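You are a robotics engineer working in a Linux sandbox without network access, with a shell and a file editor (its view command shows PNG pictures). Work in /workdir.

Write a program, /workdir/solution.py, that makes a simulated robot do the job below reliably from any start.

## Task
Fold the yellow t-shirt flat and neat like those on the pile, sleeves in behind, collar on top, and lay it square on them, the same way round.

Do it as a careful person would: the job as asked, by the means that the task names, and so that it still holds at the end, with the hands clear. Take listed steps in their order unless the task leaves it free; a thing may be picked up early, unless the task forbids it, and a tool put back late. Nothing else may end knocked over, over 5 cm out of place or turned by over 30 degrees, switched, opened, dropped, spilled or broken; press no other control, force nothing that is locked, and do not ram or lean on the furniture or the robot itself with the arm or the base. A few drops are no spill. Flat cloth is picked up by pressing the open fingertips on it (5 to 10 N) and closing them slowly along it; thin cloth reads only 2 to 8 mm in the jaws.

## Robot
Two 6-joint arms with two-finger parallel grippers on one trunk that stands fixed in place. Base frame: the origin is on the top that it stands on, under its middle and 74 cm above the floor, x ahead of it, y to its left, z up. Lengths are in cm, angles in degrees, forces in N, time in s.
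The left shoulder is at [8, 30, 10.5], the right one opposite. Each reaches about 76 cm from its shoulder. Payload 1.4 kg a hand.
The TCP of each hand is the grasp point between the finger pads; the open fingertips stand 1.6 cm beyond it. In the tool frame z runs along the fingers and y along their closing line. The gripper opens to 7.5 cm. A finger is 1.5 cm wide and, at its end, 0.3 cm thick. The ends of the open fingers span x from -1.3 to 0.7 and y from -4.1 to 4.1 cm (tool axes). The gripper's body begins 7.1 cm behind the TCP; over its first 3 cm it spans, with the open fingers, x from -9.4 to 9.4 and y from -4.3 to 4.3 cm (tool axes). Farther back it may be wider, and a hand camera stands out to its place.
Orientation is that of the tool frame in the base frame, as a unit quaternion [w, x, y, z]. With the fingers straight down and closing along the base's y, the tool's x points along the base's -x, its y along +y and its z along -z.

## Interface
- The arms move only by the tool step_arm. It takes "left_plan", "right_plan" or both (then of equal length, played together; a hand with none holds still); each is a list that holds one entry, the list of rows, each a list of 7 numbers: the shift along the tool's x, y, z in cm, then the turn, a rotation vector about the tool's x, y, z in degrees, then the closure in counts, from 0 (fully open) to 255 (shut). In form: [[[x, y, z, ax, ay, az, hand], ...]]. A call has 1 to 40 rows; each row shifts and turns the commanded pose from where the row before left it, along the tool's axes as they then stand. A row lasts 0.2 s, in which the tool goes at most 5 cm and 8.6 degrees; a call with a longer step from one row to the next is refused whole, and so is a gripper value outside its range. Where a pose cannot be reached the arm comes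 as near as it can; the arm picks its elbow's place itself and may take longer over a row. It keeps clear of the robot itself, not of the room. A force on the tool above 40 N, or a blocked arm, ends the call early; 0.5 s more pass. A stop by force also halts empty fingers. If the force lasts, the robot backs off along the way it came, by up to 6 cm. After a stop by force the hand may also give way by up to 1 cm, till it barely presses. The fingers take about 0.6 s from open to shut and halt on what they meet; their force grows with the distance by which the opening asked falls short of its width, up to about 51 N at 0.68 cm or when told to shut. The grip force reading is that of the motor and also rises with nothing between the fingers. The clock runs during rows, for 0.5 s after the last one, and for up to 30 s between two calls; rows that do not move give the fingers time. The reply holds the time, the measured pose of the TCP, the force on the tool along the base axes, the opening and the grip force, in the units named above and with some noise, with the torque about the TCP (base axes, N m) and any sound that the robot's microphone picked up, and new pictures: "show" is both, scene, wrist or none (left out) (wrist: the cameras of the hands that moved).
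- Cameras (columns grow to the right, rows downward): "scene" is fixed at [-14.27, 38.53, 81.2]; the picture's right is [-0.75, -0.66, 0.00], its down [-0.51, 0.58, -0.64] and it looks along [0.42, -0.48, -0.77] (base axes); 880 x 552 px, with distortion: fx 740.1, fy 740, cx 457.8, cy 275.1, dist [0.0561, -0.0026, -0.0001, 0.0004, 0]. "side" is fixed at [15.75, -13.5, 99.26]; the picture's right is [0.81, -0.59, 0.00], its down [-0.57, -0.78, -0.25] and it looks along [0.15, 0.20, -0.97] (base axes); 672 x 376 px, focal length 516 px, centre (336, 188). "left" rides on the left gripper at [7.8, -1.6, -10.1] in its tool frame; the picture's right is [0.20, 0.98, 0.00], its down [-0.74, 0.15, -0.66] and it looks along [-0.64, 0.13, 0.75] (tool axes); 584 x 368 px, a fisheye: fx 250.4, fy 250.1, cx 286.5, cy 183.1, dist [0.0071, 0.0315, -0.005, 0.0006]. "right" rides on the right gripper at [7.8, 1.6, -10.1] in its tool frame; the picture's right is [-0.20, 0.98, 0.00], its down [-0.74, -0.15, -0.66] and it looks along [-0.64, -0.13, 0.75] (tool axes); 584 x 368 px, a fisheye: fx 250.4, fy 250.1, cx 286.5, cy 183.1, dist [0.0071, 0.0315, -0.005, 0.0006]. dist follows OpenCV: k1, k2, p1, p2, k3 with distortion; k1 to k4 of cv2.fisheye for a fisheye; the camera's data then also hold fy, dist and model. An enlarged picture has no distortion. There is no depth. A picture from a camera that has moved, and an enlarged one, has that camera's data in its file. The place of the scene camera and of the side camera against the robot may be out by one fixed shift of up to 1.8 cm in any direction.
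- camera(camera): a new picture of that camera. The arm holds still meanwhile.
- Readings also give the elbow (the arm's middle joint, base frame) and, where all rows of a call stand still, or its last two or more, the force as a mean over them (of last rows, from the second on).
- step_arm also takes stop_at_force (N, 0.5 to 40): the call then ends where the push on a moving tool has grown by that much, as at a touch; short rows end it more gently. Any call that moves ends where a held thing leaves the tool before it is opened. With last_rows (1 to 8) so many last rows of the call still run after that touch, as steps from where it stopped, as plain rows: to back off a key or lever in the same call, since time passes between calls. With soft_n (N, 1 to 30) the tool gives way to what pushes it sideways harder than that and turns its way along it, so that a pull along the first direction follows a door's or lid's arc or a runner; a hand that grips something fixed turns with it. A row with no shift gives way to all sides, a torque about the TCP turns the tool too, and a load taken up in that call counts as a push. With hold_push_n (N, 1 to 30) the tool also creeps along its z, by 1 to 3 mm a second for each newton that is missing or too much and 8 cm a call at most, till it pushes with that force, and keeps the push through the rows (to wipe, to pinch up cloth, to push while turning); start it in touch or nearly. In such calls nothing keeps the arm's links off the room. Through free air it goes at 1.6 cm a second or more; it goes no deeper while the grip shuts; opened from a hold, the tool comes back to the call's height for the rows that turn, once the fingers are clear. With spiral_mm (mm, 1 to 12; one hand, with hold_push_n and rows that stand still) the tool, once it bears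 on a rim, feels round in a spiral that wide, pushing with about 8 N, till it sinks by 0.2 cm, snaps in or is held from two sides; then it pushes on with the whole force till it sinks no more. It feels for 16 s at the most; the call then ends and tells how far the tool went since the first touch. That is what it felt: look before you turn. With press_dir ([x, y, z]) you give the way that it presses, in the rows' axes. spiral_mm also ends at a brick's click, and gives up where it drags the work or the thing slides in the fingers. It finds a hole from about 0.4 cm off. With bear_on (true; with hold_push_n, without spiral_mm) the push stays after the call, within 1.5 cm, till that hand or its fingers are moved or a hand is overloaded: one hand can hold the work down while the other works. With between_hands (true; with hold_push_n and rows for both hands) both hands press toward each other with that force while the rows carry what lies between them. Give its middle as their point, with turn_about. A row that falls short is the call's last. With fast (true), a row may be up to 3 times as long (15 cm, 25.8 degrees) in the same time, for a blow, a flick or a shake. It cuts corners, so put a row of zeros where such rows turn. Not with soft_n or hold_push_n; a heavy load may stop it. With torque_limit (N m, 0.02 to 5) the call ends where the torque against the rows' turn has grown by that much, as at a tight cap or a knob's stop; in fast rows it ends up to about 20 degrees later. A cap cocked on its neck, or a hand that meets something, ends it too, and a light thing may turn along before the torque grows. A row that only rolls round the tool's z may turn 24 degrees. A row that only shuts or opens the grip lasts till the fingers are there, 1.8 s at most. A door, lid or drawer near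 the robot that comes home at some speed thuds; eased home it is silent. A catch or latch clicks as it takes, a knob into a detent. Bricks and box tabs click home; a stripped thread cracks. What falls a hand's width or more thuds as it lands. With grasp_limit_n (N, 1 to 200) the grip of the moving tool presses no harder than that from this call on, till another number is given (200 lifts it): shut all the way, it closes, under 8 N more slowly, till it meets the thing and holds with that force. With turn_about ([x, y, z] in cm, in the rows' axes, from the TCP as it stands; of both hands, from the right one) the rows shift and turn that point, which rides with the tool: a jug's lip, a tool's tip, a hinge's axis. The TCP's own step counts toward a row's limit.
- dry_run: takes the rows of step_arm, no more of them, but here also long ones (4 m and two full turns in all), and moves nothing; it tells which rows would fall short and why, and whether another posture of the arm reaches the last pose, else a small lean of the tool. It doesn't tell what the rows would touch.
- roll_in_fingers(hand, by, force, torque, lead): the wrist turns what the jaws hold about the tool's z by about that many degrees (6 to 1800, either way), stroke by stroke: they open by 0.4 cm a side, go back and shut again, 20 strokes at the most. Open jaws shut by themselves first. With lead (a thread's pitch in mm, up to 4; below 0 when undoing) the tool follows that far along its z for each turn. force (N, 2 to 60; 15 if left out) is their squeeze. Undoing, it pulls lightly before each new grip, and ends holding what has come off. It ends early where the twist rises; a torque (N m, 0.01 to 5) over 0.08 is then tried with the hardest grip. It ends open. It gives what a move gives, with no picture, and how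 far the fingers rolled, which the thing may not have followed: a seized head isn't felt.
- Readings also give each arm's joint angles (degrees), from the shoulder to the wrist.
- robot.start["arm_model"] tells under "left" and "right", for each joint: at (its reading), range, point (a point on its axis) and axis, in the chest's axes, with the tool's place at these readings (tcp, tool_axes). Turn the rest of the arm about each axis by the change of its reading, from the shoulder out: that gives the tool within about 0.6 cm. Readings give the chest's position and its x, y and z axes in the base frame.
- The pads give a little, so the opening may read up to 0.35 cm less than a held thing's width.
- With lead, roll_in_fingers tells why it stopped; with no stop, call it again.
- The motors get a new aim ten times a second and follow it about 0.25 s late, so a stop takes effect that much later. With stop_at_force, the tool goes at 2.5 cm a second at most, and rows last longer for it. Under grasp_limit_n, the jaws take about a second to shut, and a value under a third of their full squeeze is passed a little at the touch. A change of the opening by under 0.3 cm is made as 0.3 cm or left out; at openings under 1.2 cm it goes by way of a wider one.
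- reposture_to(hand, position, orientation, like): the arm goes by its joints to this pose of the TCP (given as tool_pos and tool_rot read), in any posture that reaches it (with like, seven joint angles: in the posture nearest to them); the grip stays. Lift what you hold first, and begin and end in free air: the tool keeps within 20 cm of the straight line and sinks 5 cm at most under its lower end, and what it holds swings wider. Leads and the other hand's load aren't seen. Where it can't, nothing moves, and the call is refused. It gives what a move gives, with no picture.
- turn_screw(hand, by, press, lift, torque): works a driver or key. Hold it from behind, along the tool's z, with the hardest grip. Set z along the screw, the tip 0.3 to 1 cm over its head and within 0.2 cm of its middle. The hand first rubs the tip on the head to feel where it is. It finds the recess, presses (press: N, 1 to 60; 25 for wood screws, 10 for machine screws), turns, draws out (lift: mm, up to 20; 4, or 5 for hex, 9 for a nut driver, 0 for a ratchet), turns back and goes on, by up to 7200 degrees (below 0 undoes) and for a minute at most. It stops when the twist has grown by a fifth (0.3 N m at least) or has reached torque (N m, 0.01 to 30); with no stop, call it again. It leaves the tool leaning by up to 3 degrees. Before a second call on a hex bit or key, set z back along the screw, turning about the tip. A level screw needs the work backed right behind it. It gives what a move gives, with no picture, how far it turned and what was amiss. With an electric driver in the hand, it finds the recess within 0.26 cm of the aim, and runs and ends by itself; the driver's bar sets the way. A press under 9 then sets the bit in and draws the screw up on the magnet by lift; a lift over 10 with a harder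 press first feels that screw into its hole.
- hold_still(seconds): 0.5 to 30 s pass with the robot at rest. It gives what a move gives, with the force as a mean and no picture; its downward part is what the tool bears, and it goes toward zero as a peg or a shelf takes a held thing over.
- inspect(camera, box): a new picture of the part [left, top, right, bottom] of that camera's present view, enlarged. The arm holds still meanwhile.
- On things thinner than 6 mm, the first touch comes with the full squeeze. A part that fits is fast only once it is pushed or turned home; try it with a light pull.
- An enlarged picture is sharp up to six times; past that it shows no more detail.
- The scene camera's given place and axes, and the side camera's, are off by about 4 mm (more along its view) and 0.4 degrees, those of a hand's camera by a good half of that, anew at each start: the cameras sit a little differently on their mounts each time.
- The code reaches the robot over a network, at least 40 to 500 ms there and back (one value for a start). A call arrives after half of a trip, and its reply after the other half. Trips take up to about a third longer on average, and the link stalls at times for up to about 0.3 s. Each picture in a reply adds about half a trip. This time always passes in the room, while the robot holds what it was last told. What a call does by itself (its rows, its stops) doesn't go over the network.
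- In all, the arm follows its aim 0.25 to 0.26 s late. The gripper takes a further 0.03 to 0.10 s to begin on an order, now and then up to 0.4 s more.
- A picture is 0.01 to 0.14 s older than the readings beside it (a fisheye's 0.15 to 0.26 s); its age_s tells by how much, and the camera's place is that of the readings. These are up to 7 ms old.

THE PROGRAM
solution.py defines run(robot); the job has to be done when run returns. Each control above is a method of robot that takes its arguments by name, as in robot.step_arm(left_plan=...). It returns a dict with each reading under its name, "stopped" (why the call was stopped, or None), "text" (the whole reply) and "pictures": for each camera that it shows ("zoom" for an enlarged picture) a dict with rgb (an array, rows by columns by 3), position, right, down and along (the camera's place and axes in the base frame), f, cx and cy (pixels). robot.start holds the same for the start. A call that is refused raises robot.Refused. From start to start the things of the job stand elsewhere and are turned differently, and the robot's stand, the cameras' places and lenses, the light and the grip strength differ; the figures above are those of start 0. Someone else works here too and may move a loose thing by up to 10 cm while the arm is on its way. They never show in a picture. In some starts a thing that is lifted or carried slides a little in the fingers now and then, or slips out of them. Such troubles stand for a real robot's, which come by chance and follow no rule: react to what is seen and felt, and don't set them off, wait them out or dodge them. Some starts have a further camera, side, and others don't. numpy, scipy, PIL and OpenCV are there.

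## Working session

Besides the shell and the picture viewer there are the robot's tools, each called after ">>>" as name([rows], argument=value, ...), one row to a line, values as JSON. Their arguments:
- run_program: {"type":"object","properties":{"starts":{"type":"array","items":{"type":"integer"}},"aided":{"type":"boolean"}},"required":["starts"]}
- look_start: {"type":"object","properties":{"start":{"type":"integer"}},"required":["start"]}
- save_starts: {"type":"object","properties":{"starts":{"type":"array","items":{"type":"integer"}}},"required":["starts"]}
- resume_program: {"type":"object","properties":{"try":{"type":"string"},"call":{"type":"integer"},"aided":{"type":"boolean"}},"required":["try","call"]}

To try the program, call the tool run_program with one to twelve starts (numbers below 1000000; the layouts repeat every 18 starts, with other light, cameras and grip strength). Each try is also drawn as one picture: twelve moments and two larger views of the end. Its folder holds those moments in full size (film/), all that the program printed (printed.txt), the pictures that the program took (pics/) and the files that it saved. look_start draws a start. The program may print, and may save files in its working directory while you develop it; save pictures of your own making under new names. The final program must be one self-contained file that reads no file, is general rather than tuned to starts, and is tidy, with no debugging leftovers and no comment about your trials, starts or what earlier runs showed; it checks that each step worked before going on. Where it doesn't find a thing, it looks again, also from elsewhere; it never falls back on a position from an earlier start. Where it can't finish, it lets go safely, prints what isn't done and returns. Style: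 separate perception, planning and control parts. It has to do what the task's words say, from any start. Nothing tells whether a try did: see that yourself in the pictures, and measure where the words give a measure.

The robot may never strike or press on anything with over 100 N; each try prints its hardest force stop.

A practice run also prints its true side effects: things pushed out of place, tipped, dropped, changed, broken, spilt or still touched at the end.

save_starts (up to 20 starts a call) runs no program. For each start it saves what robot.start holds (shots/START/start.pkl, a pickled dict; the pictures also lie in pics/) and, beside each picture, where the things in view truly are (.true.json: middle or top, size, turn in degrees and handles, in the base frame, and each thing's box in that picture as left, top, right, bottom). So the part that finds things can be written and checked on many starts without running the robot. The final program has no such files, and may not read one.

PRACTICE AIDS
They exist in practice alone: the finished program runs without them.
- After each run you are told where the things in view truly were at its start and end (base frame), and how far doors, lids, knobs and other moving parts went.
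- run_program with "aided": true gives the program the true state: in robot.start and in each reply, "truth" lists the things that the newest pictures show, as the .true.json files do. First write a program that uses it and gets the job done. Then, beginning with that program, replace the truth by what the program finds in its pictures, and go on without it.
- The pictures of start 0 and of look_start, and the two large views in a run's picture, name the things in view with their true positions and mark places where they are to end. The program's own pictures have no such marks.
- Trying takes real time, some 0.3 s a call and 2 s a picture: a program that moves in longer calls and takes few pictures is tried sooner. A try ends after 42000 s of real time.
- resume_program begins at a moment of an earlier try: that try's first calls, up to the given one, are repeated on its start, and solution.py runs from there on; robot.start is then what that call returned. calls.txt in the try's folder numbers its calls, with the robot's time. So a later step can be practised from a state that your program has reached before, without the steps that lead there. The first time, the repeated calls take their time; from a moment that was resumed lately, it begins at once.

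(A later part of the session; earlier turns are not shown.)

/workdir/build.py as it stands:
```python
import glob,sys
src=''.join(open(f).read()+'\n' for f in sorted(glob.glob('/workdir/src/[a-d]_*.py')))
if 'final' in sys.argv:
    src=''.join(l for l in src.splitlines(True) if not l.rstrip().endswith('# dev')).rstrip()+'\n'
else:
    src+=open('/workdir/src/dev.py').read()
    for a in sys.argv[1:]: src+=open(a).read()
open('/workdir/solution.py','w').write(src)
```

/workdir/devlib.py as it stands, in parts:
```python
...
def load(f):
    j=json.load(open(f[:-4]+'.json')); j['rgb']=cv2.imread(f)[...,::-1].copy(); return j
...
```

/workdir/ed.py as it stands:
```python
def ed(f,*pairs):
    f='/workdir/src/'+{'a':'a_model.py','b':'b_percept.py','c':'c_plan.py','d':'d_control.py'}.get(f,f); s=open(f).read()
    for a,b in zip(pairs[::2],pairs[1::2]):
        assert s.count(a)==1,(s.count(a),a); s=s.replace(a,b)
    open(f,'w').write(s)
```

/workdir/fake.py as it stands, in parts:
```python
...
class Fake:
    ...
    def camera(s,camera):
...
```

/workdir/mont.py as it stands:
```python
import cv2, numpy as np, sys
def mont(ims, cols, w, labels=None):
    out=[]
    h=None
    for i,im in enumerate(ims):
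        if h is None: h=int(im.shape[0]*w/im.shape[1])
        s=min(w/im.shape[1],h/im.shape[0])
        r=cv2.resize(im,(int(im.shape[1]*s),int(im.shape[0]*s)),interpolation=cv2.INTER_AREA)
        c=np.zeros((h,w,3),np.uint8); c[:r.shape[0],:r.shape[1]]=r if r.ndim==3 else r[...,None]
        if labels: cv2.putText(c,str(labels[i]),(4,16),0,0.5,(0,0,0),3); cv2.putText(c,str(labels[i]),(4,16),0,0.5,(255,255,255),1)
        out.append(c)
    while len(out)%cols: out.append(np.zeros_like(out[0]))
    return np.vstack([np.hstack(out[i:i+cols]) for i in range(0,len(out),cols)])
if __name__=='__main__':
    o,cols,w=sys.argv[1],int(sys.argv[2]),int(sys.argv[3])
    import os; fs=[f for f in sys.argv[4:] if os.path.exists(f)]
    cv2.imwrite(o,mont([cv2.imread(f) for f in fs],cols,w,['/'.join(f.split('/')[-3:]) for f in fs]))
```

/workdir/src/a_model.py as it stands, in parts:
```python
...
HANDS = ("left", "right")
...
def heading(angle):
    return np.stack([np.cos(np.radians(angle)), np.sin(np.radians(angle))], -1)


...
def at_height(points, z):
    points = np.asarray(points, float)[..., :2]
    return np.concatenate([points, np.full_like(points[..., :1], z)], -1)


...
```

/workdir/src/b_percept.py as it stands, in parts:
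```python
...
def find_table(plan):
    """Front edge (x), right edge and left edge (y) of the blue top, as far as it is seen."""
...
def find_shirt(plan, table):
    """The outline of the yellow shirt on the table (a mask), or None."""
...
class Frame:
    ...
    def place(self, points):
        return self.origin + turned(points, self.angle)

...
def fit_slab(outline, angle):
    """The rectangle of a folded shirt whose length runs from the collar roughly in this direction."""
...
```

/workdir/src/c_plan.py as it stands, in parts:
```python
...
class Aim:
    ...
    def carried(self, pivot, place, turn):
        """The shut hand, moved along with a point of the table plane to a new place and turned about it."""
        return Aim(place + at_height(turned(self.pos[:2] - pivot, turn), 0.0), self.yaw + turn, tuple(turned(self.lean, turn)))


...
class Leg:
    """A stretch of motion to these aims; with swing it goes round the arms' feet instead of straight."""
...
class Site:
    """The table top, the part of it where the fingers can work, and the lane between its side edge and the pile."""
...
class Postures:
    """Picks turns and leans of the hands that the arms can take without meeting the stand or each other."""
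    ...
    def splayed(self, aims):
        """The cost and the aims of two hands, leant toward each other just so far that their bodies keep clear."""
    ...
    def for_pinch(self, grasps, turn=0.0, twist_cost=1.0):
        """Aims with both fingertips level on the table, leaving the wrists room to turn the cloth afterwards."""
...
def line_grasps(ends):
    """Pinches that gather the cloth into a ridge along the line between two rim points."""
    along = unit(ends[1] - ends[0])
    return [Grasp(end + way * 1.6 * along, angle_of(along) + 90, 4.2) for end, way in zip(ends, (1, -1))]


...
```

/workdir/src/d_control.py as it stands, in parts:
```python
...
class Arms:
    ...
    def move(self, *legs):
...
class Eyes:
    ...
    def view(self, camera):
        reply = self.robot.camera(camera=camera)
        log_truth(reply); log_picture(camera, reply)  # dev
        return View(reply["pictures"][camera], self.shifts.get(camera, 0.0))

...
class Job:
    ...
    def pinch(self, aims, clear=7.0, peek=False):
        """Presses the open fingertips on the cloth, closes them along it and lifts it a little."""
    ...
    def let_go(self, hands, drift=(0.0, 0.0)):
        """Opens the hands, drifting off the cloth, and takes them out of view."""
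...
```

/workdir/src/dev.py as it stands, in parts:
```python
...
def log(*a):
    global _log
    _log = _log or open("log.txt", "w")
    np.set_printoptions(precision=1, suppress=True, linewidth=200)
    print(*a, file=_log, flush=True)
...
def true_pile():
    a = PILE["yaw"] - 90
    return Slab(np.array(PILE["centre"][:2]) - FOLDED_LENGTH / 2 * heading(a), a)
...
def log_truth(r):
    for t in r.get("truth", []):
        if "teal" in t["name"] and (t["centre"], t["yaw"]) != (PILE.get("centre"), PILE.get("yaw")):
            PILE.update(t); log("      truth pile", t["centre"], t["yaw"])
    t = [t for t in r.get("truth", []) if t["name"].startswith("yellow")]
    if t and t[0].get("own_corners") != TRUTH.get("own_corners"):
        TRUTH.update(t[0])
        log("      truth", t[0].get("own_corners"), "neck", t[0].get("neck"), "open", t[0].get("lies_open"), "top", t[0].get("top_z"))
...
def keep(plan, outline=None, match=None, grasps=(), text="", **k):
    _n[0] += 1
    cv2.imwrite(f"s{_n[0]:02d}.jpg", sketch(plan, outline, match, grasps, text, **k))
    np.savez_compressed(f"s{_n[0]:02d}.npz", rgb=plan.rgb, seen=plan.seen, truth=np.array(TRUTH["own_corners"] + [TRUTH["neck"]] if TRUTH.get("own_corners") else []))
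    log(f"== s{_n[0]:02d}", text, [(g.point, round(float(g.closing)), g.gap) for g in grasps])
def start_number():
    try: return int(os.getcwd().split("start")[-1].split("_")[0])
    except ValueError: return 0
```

View /workdir/tmp/a.jpg

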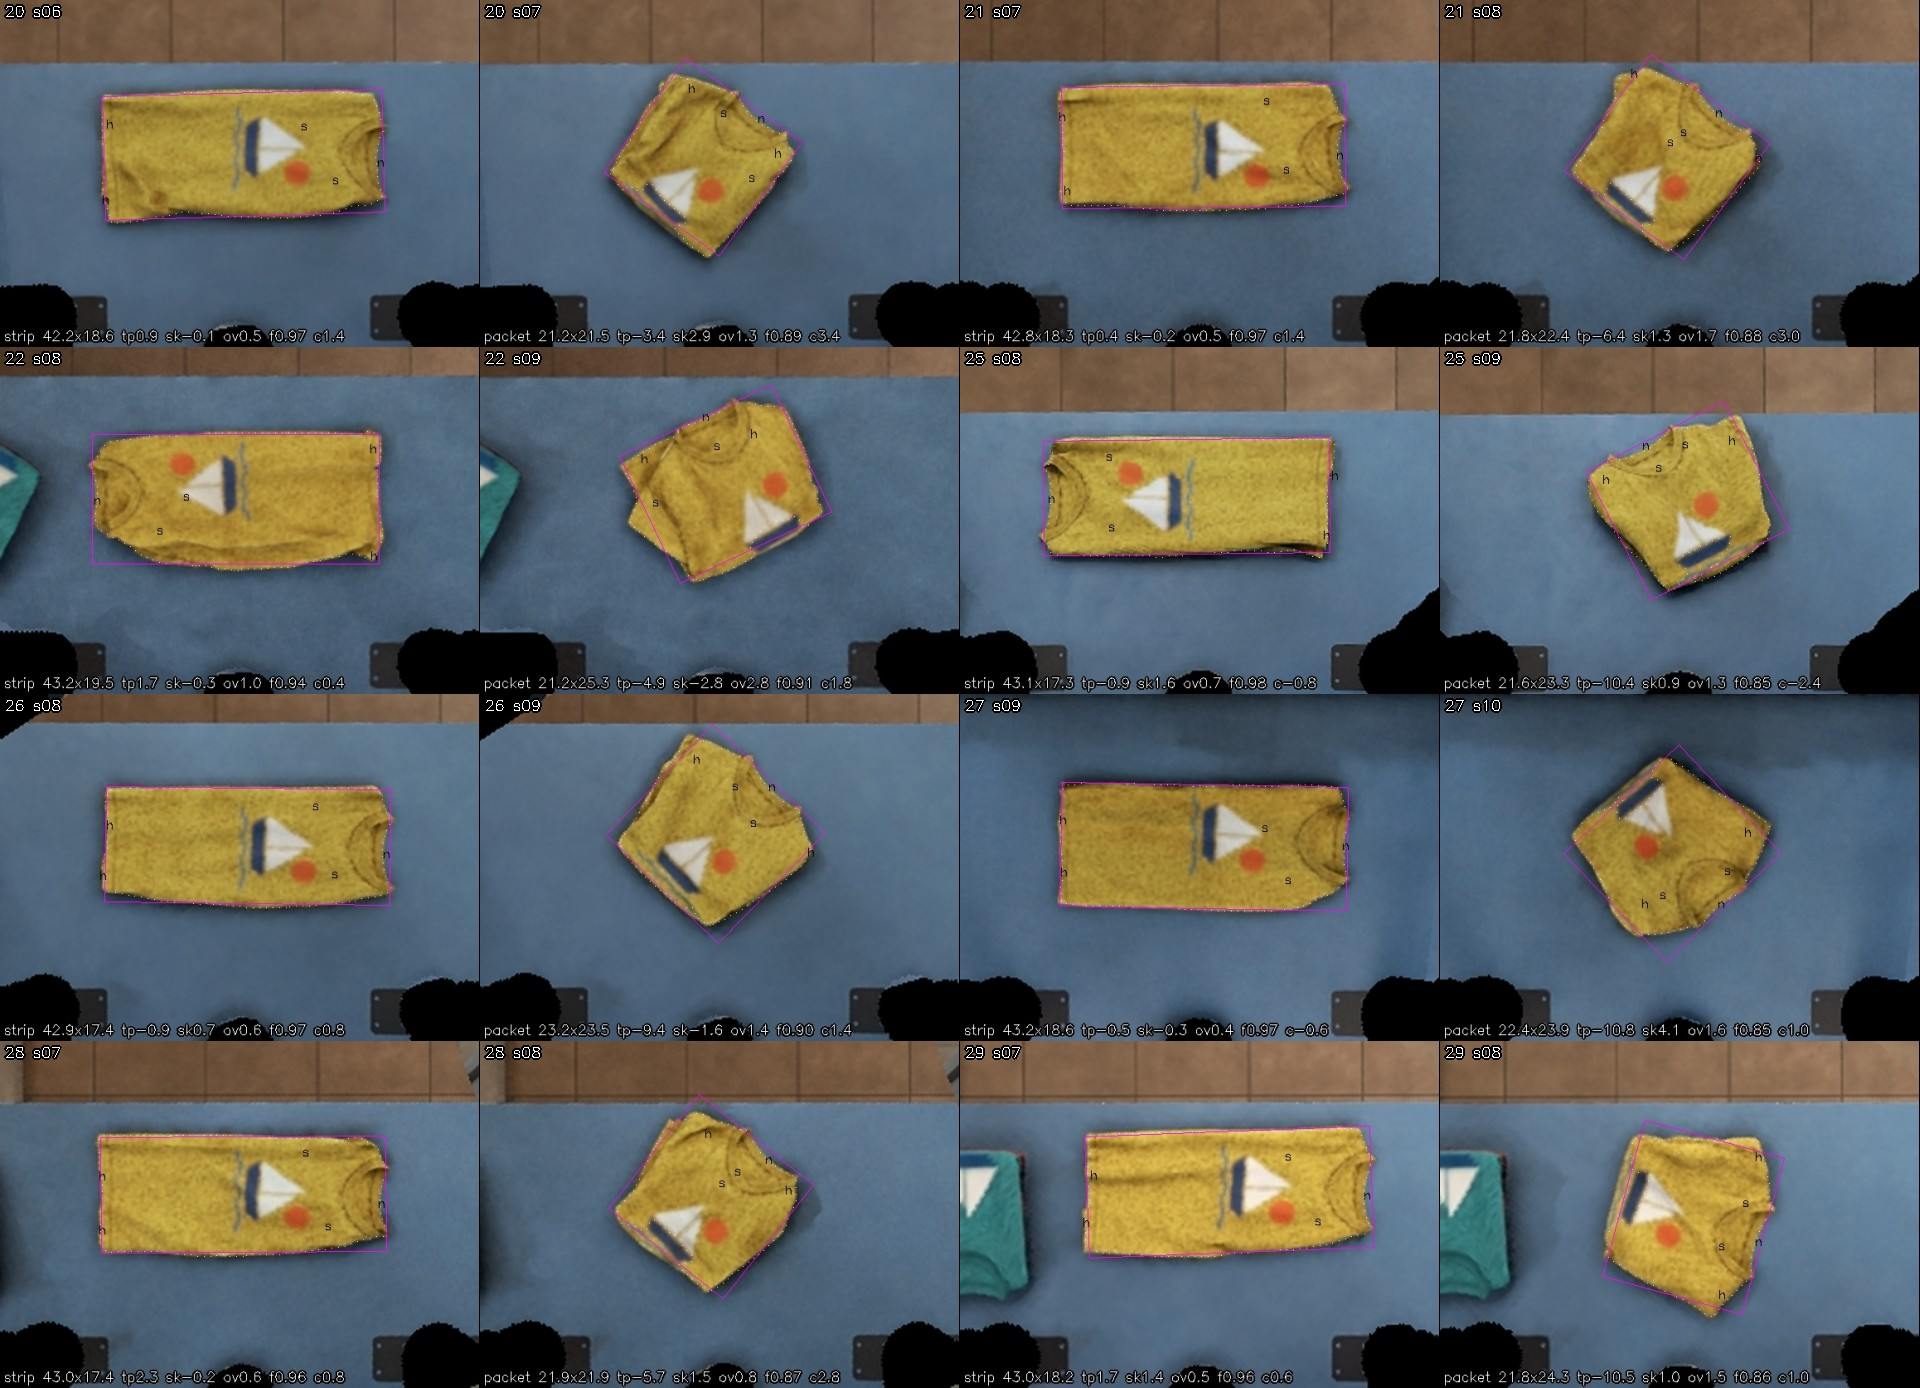

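```bash
cd /workdir && ls runs/010_start26/pics | grep png | tr '\n' ' '; sed -n '/s08 strip/,/s09 packet/p' runs/010_start26/log.txt | cut -c1-200; cat runs/010_start26/calls.txt | tail -32 | cut -c1-150
```

```text
000_left.png 000_right.png 000_scene.png 000_side.png 002_side.png 003_scene.png 004_left.png 006_left.png 008_left.png 011_left.png 013_side.png 014_scene.png 021_side.png 022_scene.png 029_side.png 030_scene.png 039_side.png 040_scene.png 045_side.png 046_scene.png 055_side.png 056_scene.png 065_side.png 066_scene.png 068_left.png 069_right.png 070_side.png 073_left.png 074_right.png 078_side.png 080_side.png 081_scene.png 083_left.png 084_right.png 085_side.png 088_left.png 089_right.png 091_scene.png 092_side.png 095_side.png 096_scene.png 097_side.png 098_scene.png == s08 strip []
t=121.7 rows 8 sim 4.3 real 11 
    left aim [38.4 -0.4  2.5 -0.6 -7.5  0.1  4.2] err [-0.2 -0.1  0.9] w 4.29 F [-4.0, 2.8, -1.7]
    right aim [24.2 -0.2  2.5 -0.6 30.  -0.3  4.2] err [0.2 0.  0.7] w 4.27 F [-0.4, -0.2, 1.5]
      picture 29 left t=None
      picture 30 right t=None
      picture 31 side t=None
t=129.3 rows 7 sim 7.6 real 214 
    left aim [38.4 -0.4  3.  -0.6 -7.5  0.1  0. ] err [-0.  -0.3 -0.9] w 0.53 F [5.4, -3.8, 0.3]
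    right aim [24.2 -0.2  3.  -0.6 30.  -0.3  0. ] err [ 0.2 -0.1 -0.9] w 0.48 F [-0.2, -0.3, -1.8]
      truth [[35.6, 18.3, 0.2], [26.0, 19.1, 0.2], [37.2, -10.4, 0.1], [26.9, -12.7, 0.8]] neck [29.5, -20.3, 0.2] open 0.48 top 3.3
      truth [[35.6, 18.3, 0.2], [25.9, 19.0, 0.2], [37.2, -10.4, 0.1], [26.9, -12.7, 0.8]] neck [29.5, -20.3, 0.2] open 0.48 top 3.3
      picture 32 left t=None
      truth [[35.6, 18.3, 0.2], [25.8, 19.0, 0.2], [37.2, -10.4, 0.1], [26.9, -12.7, 0.8]] neck [29.5, -20.3, 0.2] open 0.48 top 3.3
      picture 33 right t=None
t=132.9 rows 12 sim 3.6 real 71 
    left aim [49.  -4.6 22.5 44.4 -5.4 -5.2  0. ] err [-1.2 -0.   0.5] w 0.51 F [-5.1, 2.1, -2.8]
    right aim [ 38.8 -14.6  22.5  44.4  21.4  21.    0. ] err [ 0.2 -0.  -0.1] w 0.24 F [-3.0, -0.1, -3.5]
      truth [[48.5, -3.8, 2.4], [33.8, -16.8, 0.8], [42.0, -10.1, 5.2], [44.8, -9.3, 2.7]] neck [43.0, -13.9, 0.4] open 0.12 top 23.0
      truth [[47.8, -3.0, 2.4], [33.0, -16.0, 0.8], [41.6, -9.4, 5.3], [43.7, -8.3, 2.6]] neck [42.9, -13.9, 0.4] open 0.13 top 23.1
      picture 34 scene t=None
      truth [[47.4, -2.6, 2.4], [33.1, -16.3, 0.8], [41.7, -9.7, 5.3], [42.6, -6.9, 2.7]] neck [42.9, -14.0, 0.4] open 0.14 top 23.1
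      picture 35 side t=None
t=136.2 rows 12 sim 3.3 real 51 
    left aim [31.5 13.2  1.5 44.4 -5.4 -5.2  0. ] err [-0.7 -0.4  0.2] w 0.48 F [2.4, -1.5, 1.0]
    right aim [21.3  3.3  1.5 44.4 21.4 21.   0. ] err [0.1 0.2 0.8] w 0.24 F [1.5, -0.6, 1.3]
      truth [[44.0, 4.1, 0.5], [30.2, -13.4, 1.3], [34.5, -4.7, 1.4], [39.9, -1.7, 1.1]] neck [39.9, -7.3, 0.2] open 0.34 top 3.7
t=139.8 rows 10 sim 3.6 real 23 
    left aim [ 31.   42.   14.  -10.    0.    0.    4.5] err [ 0.2  0.1 -0.2] w 4.58 F [3.3, 0.7, 1.6]
    right aim [ 31.  -42.   14.   10.    0.    0.    4.5] err [ 0.   0.1 -0.3] w 4.62 F [-0.6, 0.0, -1.1]
      truth [[44.3, 3.6, 0.5], [30.2, -13.6, 1.1], [34.7, -5.0, 1.3], [40.2, -2.2, 1.1]] neck [40.1, -7.8, 0.2] open 0.35 top 3.8
      picture 36 side t=None
      picture 37 scene t=None
   slab [41.4 -7.5] 135.8 packet 23.2x23.5 tp-9.4 sk-1.6 ov1.4 f0.90 c1.4
== s09 packet []
52 94.1 s step_arm
53 94.2 s camera
54 94.4 s camera
55 97.0 s step_arm
56 97.1 s camera
57 97.5 s camera
58 97.6 s camera
59 104.7 s step_arm
60 104.8 s camera
61 105.0 s camera
62 107.2 s step_arm
63 114.1 s step_arm
64 114.2 s camera
65 117.4 s step_arm
66 117.5 s camera
67 117.6 s camera
68 121.7 s step_arm
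69 121.8 s camera
70 121.9 s camera
71 122.0 s camera
72 129.3 s step_arm
73 129.4 s camera
74 129.6 s camera
75 132.9 s step_arm
76 133.0 s camera
77 133.2 s camera
78 136.2 s step_arm
79 139.8 s step_arm
80 139.9 s camera
81 140.0 s camera
82 140.3 s camera
83 140.5 s camera
```

```bash
cd /workdir && for s in 21 25 29 20 22 26; do echo -n "$s: "; grep -E "rows 7 " runs/010_start$s/log.txt | awk '{printf "%s/%s ", $5, $7}'; echo; done; P=runs/010_start26/pics; python mont.py tmp/a.jpg 3 640 $P/083_left.png $P/084_right.png $P/085_side.png $P/088_left.png $P/089_right.png $P/091_scene.png $P/092_side.png $P/095_side.png $P/096_scene.png
```

```text
21: 2.9/10 3.8/124 3.8/106 3.6/89 2.2/43 2.9/2 3.8/41 2.1/28 2.9/2 4.2/39 2.7/58 3.0/2 4.3/75 2.7/57 4.4/127 
25: 7.4/243 2.5/8 2.6/77 2.5/27 3.0/45 2.6/33 2.7/62 2.6/2 2.8/53 2.2/50 2.8/2 7.4/189 2.4/44 7.9/123 
29: 2.6/2 3.9/116 3.5/100 3.6/81 2.2/49 3.7/40 3.1/2 3.8/65 2.2/54 3.4/2 4.7/77 2.9/57 4.5/104 
20: 3.2/16 7.1/197 2.8/59 2.5/54 2.2/47 2.7/2 7.1/103 2.2/28 3.0/2 7.6/183 2.5/50 8.1/241 
22: 3.3/111 2.4/5 2.5/71 2.8/72 7.0/113 2.2/26 2.5/65 2.2/49 2.6/3 7.4/198 2.4/52 2.7/2 7.3/172 2.5/42 3.6/3 7.7/111 
26: 2.9/91 3.0/83 2.7/60 2.1/45 2.6/1 3.3/37 2.6/2 3.2/38 2.1/32 2.7/28 2.1/39 2.9/2 7.7/175 2.5/49 7.6/214 
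```

View /workdir/tmp/a.jpg

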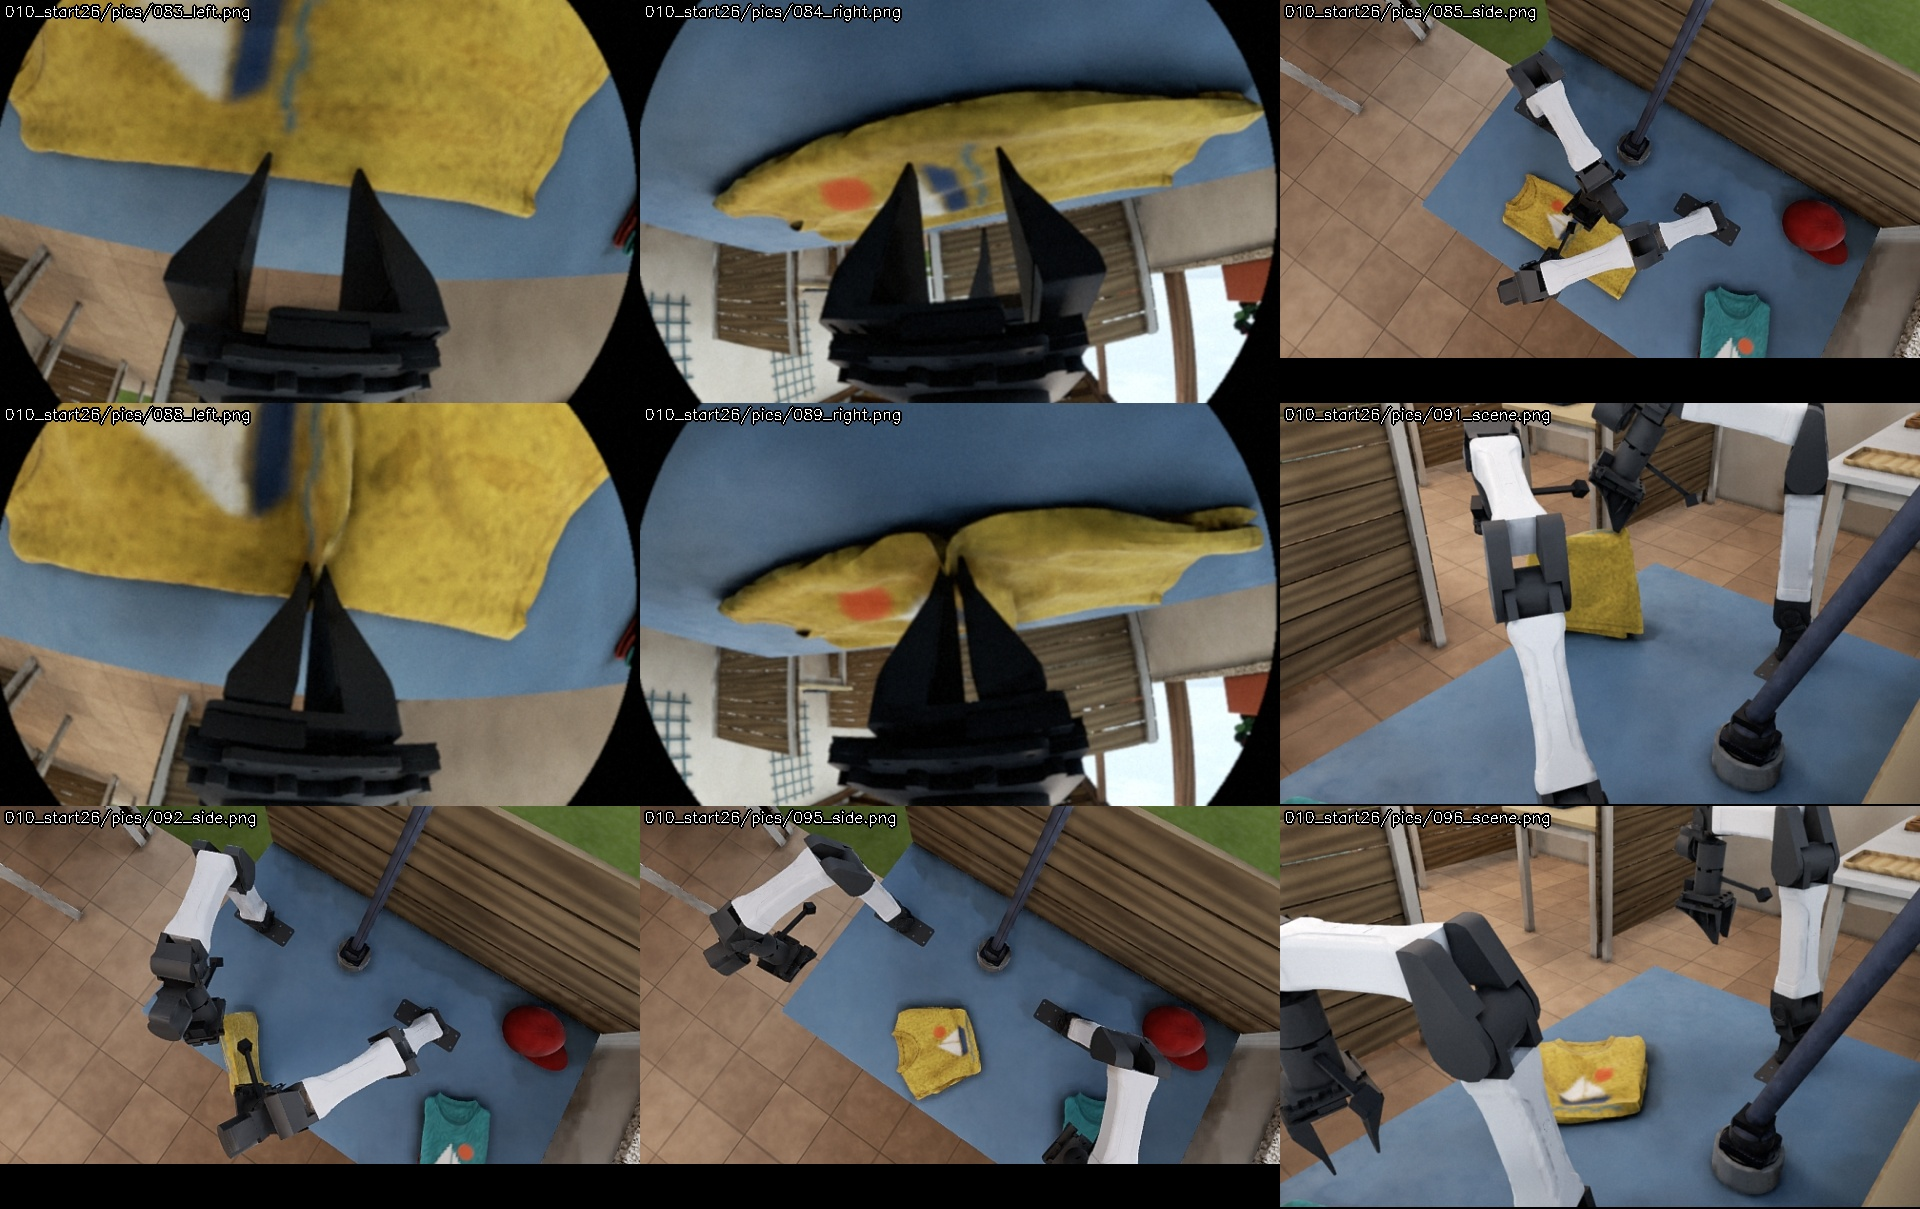

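```bash
cd /workdir && sed -n '/s07 packet/,/s09 packet/p' runs/010_start20/log.txt | grep -v truth | cut -c1-260; ls runs/010_start20/pics | grep png | sed -n 28,50p | tr '\n' ' '; for s in 20 21 22 25 26 27 28 29; do echo -n "$s: "; sed -n '/== s.. strip/,/== s.. packet/p' runs/010_start$s/log.txt | grep " aim " | head -8 | tail -6| sed -E 's/^ +(left|right).* w ([0-9.]+) .*/\1 \2/' | tr '\n' ' '; echo; done
```

```text
== s07 packet []
t=125.3 rows 10 sim 3.3 real 2 
    left aim [  22.1    8.7    4.1 -125.9   34.   -24.7    4.8] err [-0.5  0.6 -0.4] w 4.9 F [-0.3, -0.3, 0.7]
      picture 34 left t=None
t=127.0 rows 11 sim 1.7 real 1 stopped in row 5 (left hand): the force on the tool passed its limit at 57 N (the readings are from after the stop); the commanded pose is now the measured one stops so far: 1, the hardest at 57 N stopped in row 5 (left hand): th
    left aim [  24.5    7.     0.  -125.9   34.   -24.7    0. ] err [-2.5  1.6  2.2] w 4.9 F [1.5, -0.6, 1.3]
TROUBLE stopped in row 5 (left hand): the force on the tool passed its limit at 57 N (the readings are from after the stop); the commanded pose is now the measured one
t=131.1 rows 14 sim 4.1 real 19  stops so far: 1, the hardest at 57 N
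    left aim [ 31.   42.   14.  -10.    0.    0.    4.5] err [-0.4  0.   0. ] w 4.4 F [-3.7, -1.7, -2.6]
    right aim [ 31.  -42.   14.   10.    0.    0.    4.5] err [-0.1  0.1  0.4] w 4.46 F [0.3, -0.4, 1.5]
      picture 35 side t=None
      picture 36 scene t=None
   slab [39.1 -3.6] 144.2 packet 21.3x21.5 tp-3.3 sk3.3 ov1.3 f0.89 c3.2
== s08 packet []
t=134.4 rows 10 sim 3.3 real 2  stops so far: 1, the hardest at 57 N
    left aim [  22.1    8.7    4.1 -125.8   34.   -24.6    4.8] err [-0.6  1.  -0.6] w 4.71 F [0.2, 0.2, 1.5]
      picture 37 left t=None
t=136.0 rows 11 sim 1.6 real 1 stopped in row 5 (left hand): the force on the tool passed its limit at 44 N (the readings are from after the stop); the commanded pose is now the measured one stops so far: 2, the hardest at 57 N stopped in row 5 (left hand): th
    left aim [  24.5    7.     0.  -125.8   34.   -24.6    0. ] err [-2.7  2.2  2.1] w 4.68 F [0.6, 0.2, 0.4]
TROUBLE stopped in row 5 (left hand): the force on the tool passed its limit at 44 N (the readings are from after the stop); the commanded pose is now the measured one
t=140.1 rows 14 sim 4.1 real 11  stops so far: 2, the hardest at 57 N
    left aim [ 31.   42.   14.  -10.    0.    0.    4.5] err [-0.2 -0.1  0. ] w 4.59 F [-3.6, -1.4, -2.0]
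    right aim [ 31.  -42.   14.   10.    0.    0.    4.5] err [0.1 0.1 0.9] w 4.59 F [-0.3, -0.6, 1.0]
      picture 38 side t=None
      picture 39 scene t=None
   slab [39.1 -3.6] 144.0 packet 21.2x21.5 tp-3.3 sk3.0 ov1.3 f0.89 c3.4
== s09 packet []
066_scene.png 068_left.png 069_right.png 070_side.png 073_left.png 074_right.png 076_scene.png 077_side.png 081_side.png 082_scene.png 084_left.png 088_side.png 089_scene.png 091_left.png 095_side.png 096_scene.png 098_left.png 102_side.png 103_scene.png 105_left.png 109_side.png 110_scene.png 112_left.png 20: left 0.43 right 0.31 left 0.4 right 0.31 left 0.4 right 0.28 
21: left 0.36 right 0.49 left 0.36 right 0.49 left 0.36 right 0.49 
22: left 0.42 right 0.29 left 0.4 right 0.29 left 0.4 right 0.27 
25: left 0.37 right 0.31 left 0.37 right 0.31 left 0.36 right 0.31 
26: left 0.53 right 0.48 left 0.51 right 0.24 left 0.48 right 0.24 
27: left 0.61 right 0.48 left 0.42 right 0.46 left 0.42 right 0.46 
28: left 0.41 right 0.49 left 0.39 right 0.48 left 0.38 right 0.48 
29: left 0.31 right 0.39 left 0.31 right 0.39 left 0.31 right 0.39 
```

View /workdir/runs/010_start20/film.png

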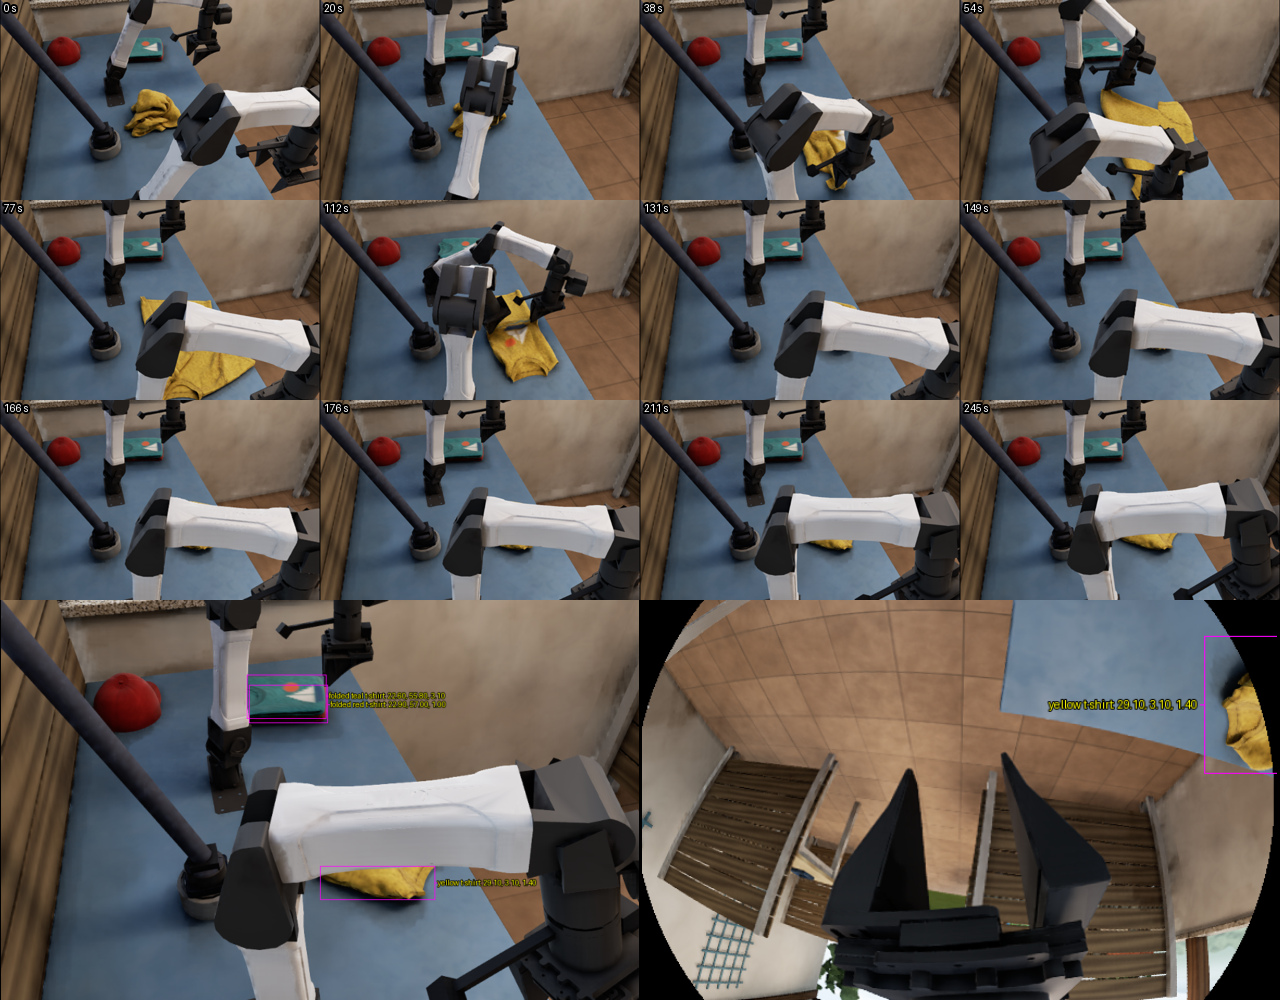

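```bash
cd /workdir && mkdir -p exp && cat > exp/base.py <<'E'

def resumed_job(robot):
    import pickle
    cv2.setNumThreads(1)
    log("start keys", list(robot.start), list(robot.start.get("pictures", {})))
    if "arm_model" not in robot.start: robot.start["arm_model"] = pickle.load(open("/workdir/shots/0/start.pkl", "rb"))["arm_model"]
    pics = {}
    for c in ("side", "scene", "left"):
        r = robot.camera(camera=c); log_truth(r); pics[c] = r["pictures"][c]
    robot.start["pictures"] = pics
    job = Job(robot)
    job.pile = true_pile()
    job.site = Site(find_table(job.eyes.first), job.pile)
    job.postures = Postures(job.arms.chains, job.site)
    return job
def look(job, direction, text, z=1.0):
    plan = job.eyes.plan(z); outline = find_shirt(plan, job.site.table); slab = fit_slab(outline, direction)
    keep(plan, outline, slab=slab, text=text, box=(2, 54, round(slab.middle()[1]) - 30, round(slab.middle()[1]) + 30))
    return slab
def try_number():
    return int(os.path.basename(os.getcwd()).split("_")[0])
E
cat > exp/a.py <<'E'
def run(robot):
    job = resumed_job(robot)
    strip = look(job, 90.0, "strip")
    c = strip.length / 2 + 0.9
    middle = strip.place([c, 0])
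    grasps = line_grasps(strip.place([[c, strip.width / 2 - 0.6], [c, 0.6 - strip.width / 2]]))
    aims = min((job.postures.for_pinch(dict(zip(hands, grasps)), twist_cost=2.0) for hands in (HANDS, HANDS[::-1])), key=lambda r: r[0])[1]
    course = {0: [(-3, 6), (-9, 9), (8, 9), (18, 8), (27, 2)], 1: [(-3, 7), (-10, 13), (3, 13), (12, 10), (23, 2)], 2: [(-3, 5), (-9, 5.5), (10, 5.5), (20, 5.5), (30, 2)]}[(try_number() - 11) % 3]
    path = [job.postures.splayed({h: a.carried(middle, at_height(strip.place([c + x, 0]), z), 0) for h, a in aims.items()})[1] for x, z in course]
    job.pinch(aims)
    for part in (path[:2], path[2:3], path[3:4], path[4:]):
        job.arms.move(*(Leg(p, 14) for p in part))
        for cam in ("scene", "right"): job.eyes.view(cam)
    job.let_go(HANDS, 1.0 * heading(strip.angle))
    look(job, strip.angle, "packet", 1.6)
E
python - <<'E'
from ed import ed
ed('d',', **({"grasp_limit_n": 50} if start_number() % 2 else {}))',')')
E
python build.py exp/base.py exp/a.py
```

```text
(no output)
```

>>> resume_program(try="010_start26", call=65, aided=true)

```text
start 26: the program crashed; ended at 134 s after 14 calls; force stops 0; side effects: child tee is still touched; picture: runs/011_start26/film.png
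truly, at the start (base frame, cm): yellow t-shirt middle [21.7, 1.7, 3.6], its own corners (two of the hem, then the upper outer ends) [[22.6, 2.3, 2.4], [22.3, 3.1, 0.1], [18.5, -1.9, 0.1], [22.9, 11.9, 0.1]], the middle of its top edge [15.6, 5.2, 0.5], 18% lying open; folded teal t-shirt middle [29.6, 50.5, 3.1], turned 111.0 degrees; folded red t-shirt middle [29.4, 51.2, 1.0], turned 108.0 degrees
truly, at the end (base frame, cm): yellow t-shirt middle [31.8, 4.8, 2.7], its own corners (two of the hem, then the upper outer ends) [[34.2, 14.6, 0.2], [24.2, 11.8, 0.2], [37.8, 1.7, 0.1], [27.6, -1.0, 1.0]], the middle of its top edge [30.5, -8.7, 0.2], 28% lying open; folded teal t-shirt middle [29.6, 50.5, 3.1], turned 111.0 degrees; folded red t-shirt middle [29.4, 51.2, 1.0], turned 108.0 degrees
Traceback (most recent call last):
  File "solution.py", line 1378, in run
    job.arms.move(*(Leg(p, 14) for p in part))
    ~~~~~~~~~~~~~^^^^^^^^^^^^^^^^^^^^^^^^^^^^^
  File "solution.py", line 1010, in move
    raise Interrupted(self.reading["stopped"]) if self.reading["stopped"] else FellShort("a pose was out of reach")
<run_path>.FellShort: a pose was out of reach
```

```bash
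cd /workdir; ls runs | tail -3
```

```text
010_start28
010_start29
011_start26
```

```bash
cd /workdir && cut -c1-420 runs/011_start26/log.txt; ls runs/011_start26/pics | grep png | tr '\n' ' '; python mont.py tmp/a.jpg 3 640 runs/011_start26/s01.jpg $(ls runs/011_start26/pics/*.png | tail -4)
```

```text
start keys ['stopped', 'text', 'time', 'left_tool_pos', 'left_tool_rot', 'left_wrist_force', 'left_torque', 'left_width', 'left_grasp_force', 'left_joint angles', 'left_elbow', 'right_tool_pos', 'right_tool_rot', 'right_wrist_force', 'right_torque', 'right_width', 'right_grasp_force', 'right_joint angles', 'right_elbow', "left joints allow a turn about the tool's z of", "right joints allow a turn about the tool's z o
      truth pile [29.6, 50.5, 3.1] 111.0
      truth [[34.4, 19.7, 0.2], [26.7, 20.8, 0.2], [37.2, -11.4, 0.1], [27.0, -14.2, 0.8]] neck [30.0, -22.0, 0.2] open 0.51 top 2.4
      picture 1 side t=None
      picture 2 scene t=None
   slab [ 31.1 -22.7] 89.4 strip 42.9x17.4 tp-0.9 sk0.7 ov0.6 f0.97 c0.8
== s01 strip []
t=121.2 rows 8 sim 3.8 real 2 
    left aim [37.8 -0.4  2.5 -0.6 -7.5  0.1  4.2] err [-0.4 -0.2  0.5] w 4.29 F [-5.3, 3.9, -1.4]
    right aim [24.8 -0.3  2.5 -0.6 37.5 -0.4  4.2] err [-0.1 -0.1  1. ] w 4.27 F [-0.5, 0.1, 1.2]
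t=128.4 rows 7 sim 7.2 real 61 
    left aim [37.8 -0.4  3.  -0.6 -7.5  0.1  0. ] err [-0.1 -0.4 -1.4] w 0.29 F [1.0, -1.4, -1.1]
    right aim [24.8 -0.3  3.  -0.6 37.5 -0.4  0. ] err [-0.  -0.  -0.6] w 0.44 F [0.3, 0.4, -1.3]
      truth [[35.0, 18.6, 0.2], [25.7, 18.6, 0.2], [37.2, -10.0, 0.1], [27.0, -12.6, 0.9]] neck [29.9, -20.1, 0.2] open 0.47 top 3.1
t=130.0 rows 5 sim 1.6 real 17 
    left aim [37.7 -9.4  9.  -0.6 -7.5  0.1  0. ] err [-0.6  0.9 -1.4] w 0.29 F [-0.9, 0.6, -1.1]
    right aim [24.7 -9.3  9.  -0.6 55.5 -0.6  0. ] err [-0.4  0.9  0.1] w 0.44 F [0.5, 1.6, 0.1]
      truth [[32.8, 9.1, 0.2], [23.6, 8.1, 0.2], [36.9, -10.2, 0.1], [26.7, -13.3, 0.8]] neck [29.8, -20.8, 0.2] open 0.36 top 9.5
      truth [[32.9, 9.0, 0.2], [23.6, 8.0, 0.2], [36.9, -10.2, 0.1], [26.7, -13.3, 0.8]] neck [29.8, -20.8, 0.2] open 0.36 top 9.6
      picture 3 scene t=None
      truth [[32.9, 8.9, 0.2], [23.7, 7.9, 0.2], [36.9, -10.2, 0.1], [26.7, -13.3, 0.9]] neck [29.8, -20.8, 0.2] open 0.36 top 9.7
      picture 4 right t=None
t=132.4 rows 7 sim 2.4 real 18 
    left aim [37.9  7.6  9.  -0.6 -7.5  0.1  0. ] err [-0.2 -0.5 -0.6] w 0.29 F [4.3, -3.8, 1.4]
    right aim [24.9  7.7  9.  -0.6 49.5 -0.5  0. ] err [0.3 0.1 0.5] w 0.44 F [1.7, -3.9, -0.8]
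      truth [[34.2, 12.9, 0.2], [24.1, 10.3, 0.2], [37.6, -0.5, 0.1], [27.3, -2.9, 1.0]] neck [29.9, -10.7, 0.2] open 0.28 top 9.7
      picture 5 scene t=None
      picture 6 right t=None
t=133.5 rows 4 sim 1.1 real 7  right hand out of reach, approached as far as the arm can: row 1 (row 1: the arm would meet the other arm; short by 1.1 cm and 1.0 degrees)
    left aim [38.  17.6  8.  -0.6 -7.5  0.1  0. ] err [-0.3 -8.   0.2] w 0.29 F [4.8, -2.1, 0.8]
    right aim [25.  17.7  8.  -0.6 37.5 -0.4  0. ] err [ 0.1 -8.5  1.5] w 0.44 F [0.1, -4.6, -1.8]
      truth [[34.2, 14.5, 0.2], [24.2, 11.8, 0.2], [37.8, 1.6, 0.1], [27.6, -1.0, 1.0]] neck [30.5, -8.7, 0.2] open 0.28 top 9.7
083_side.png 084_scene.png 085_left.png 086_side.png 087_scene.png 092_scene.png 093_right.png 095_scene.png 096_right.png 
```

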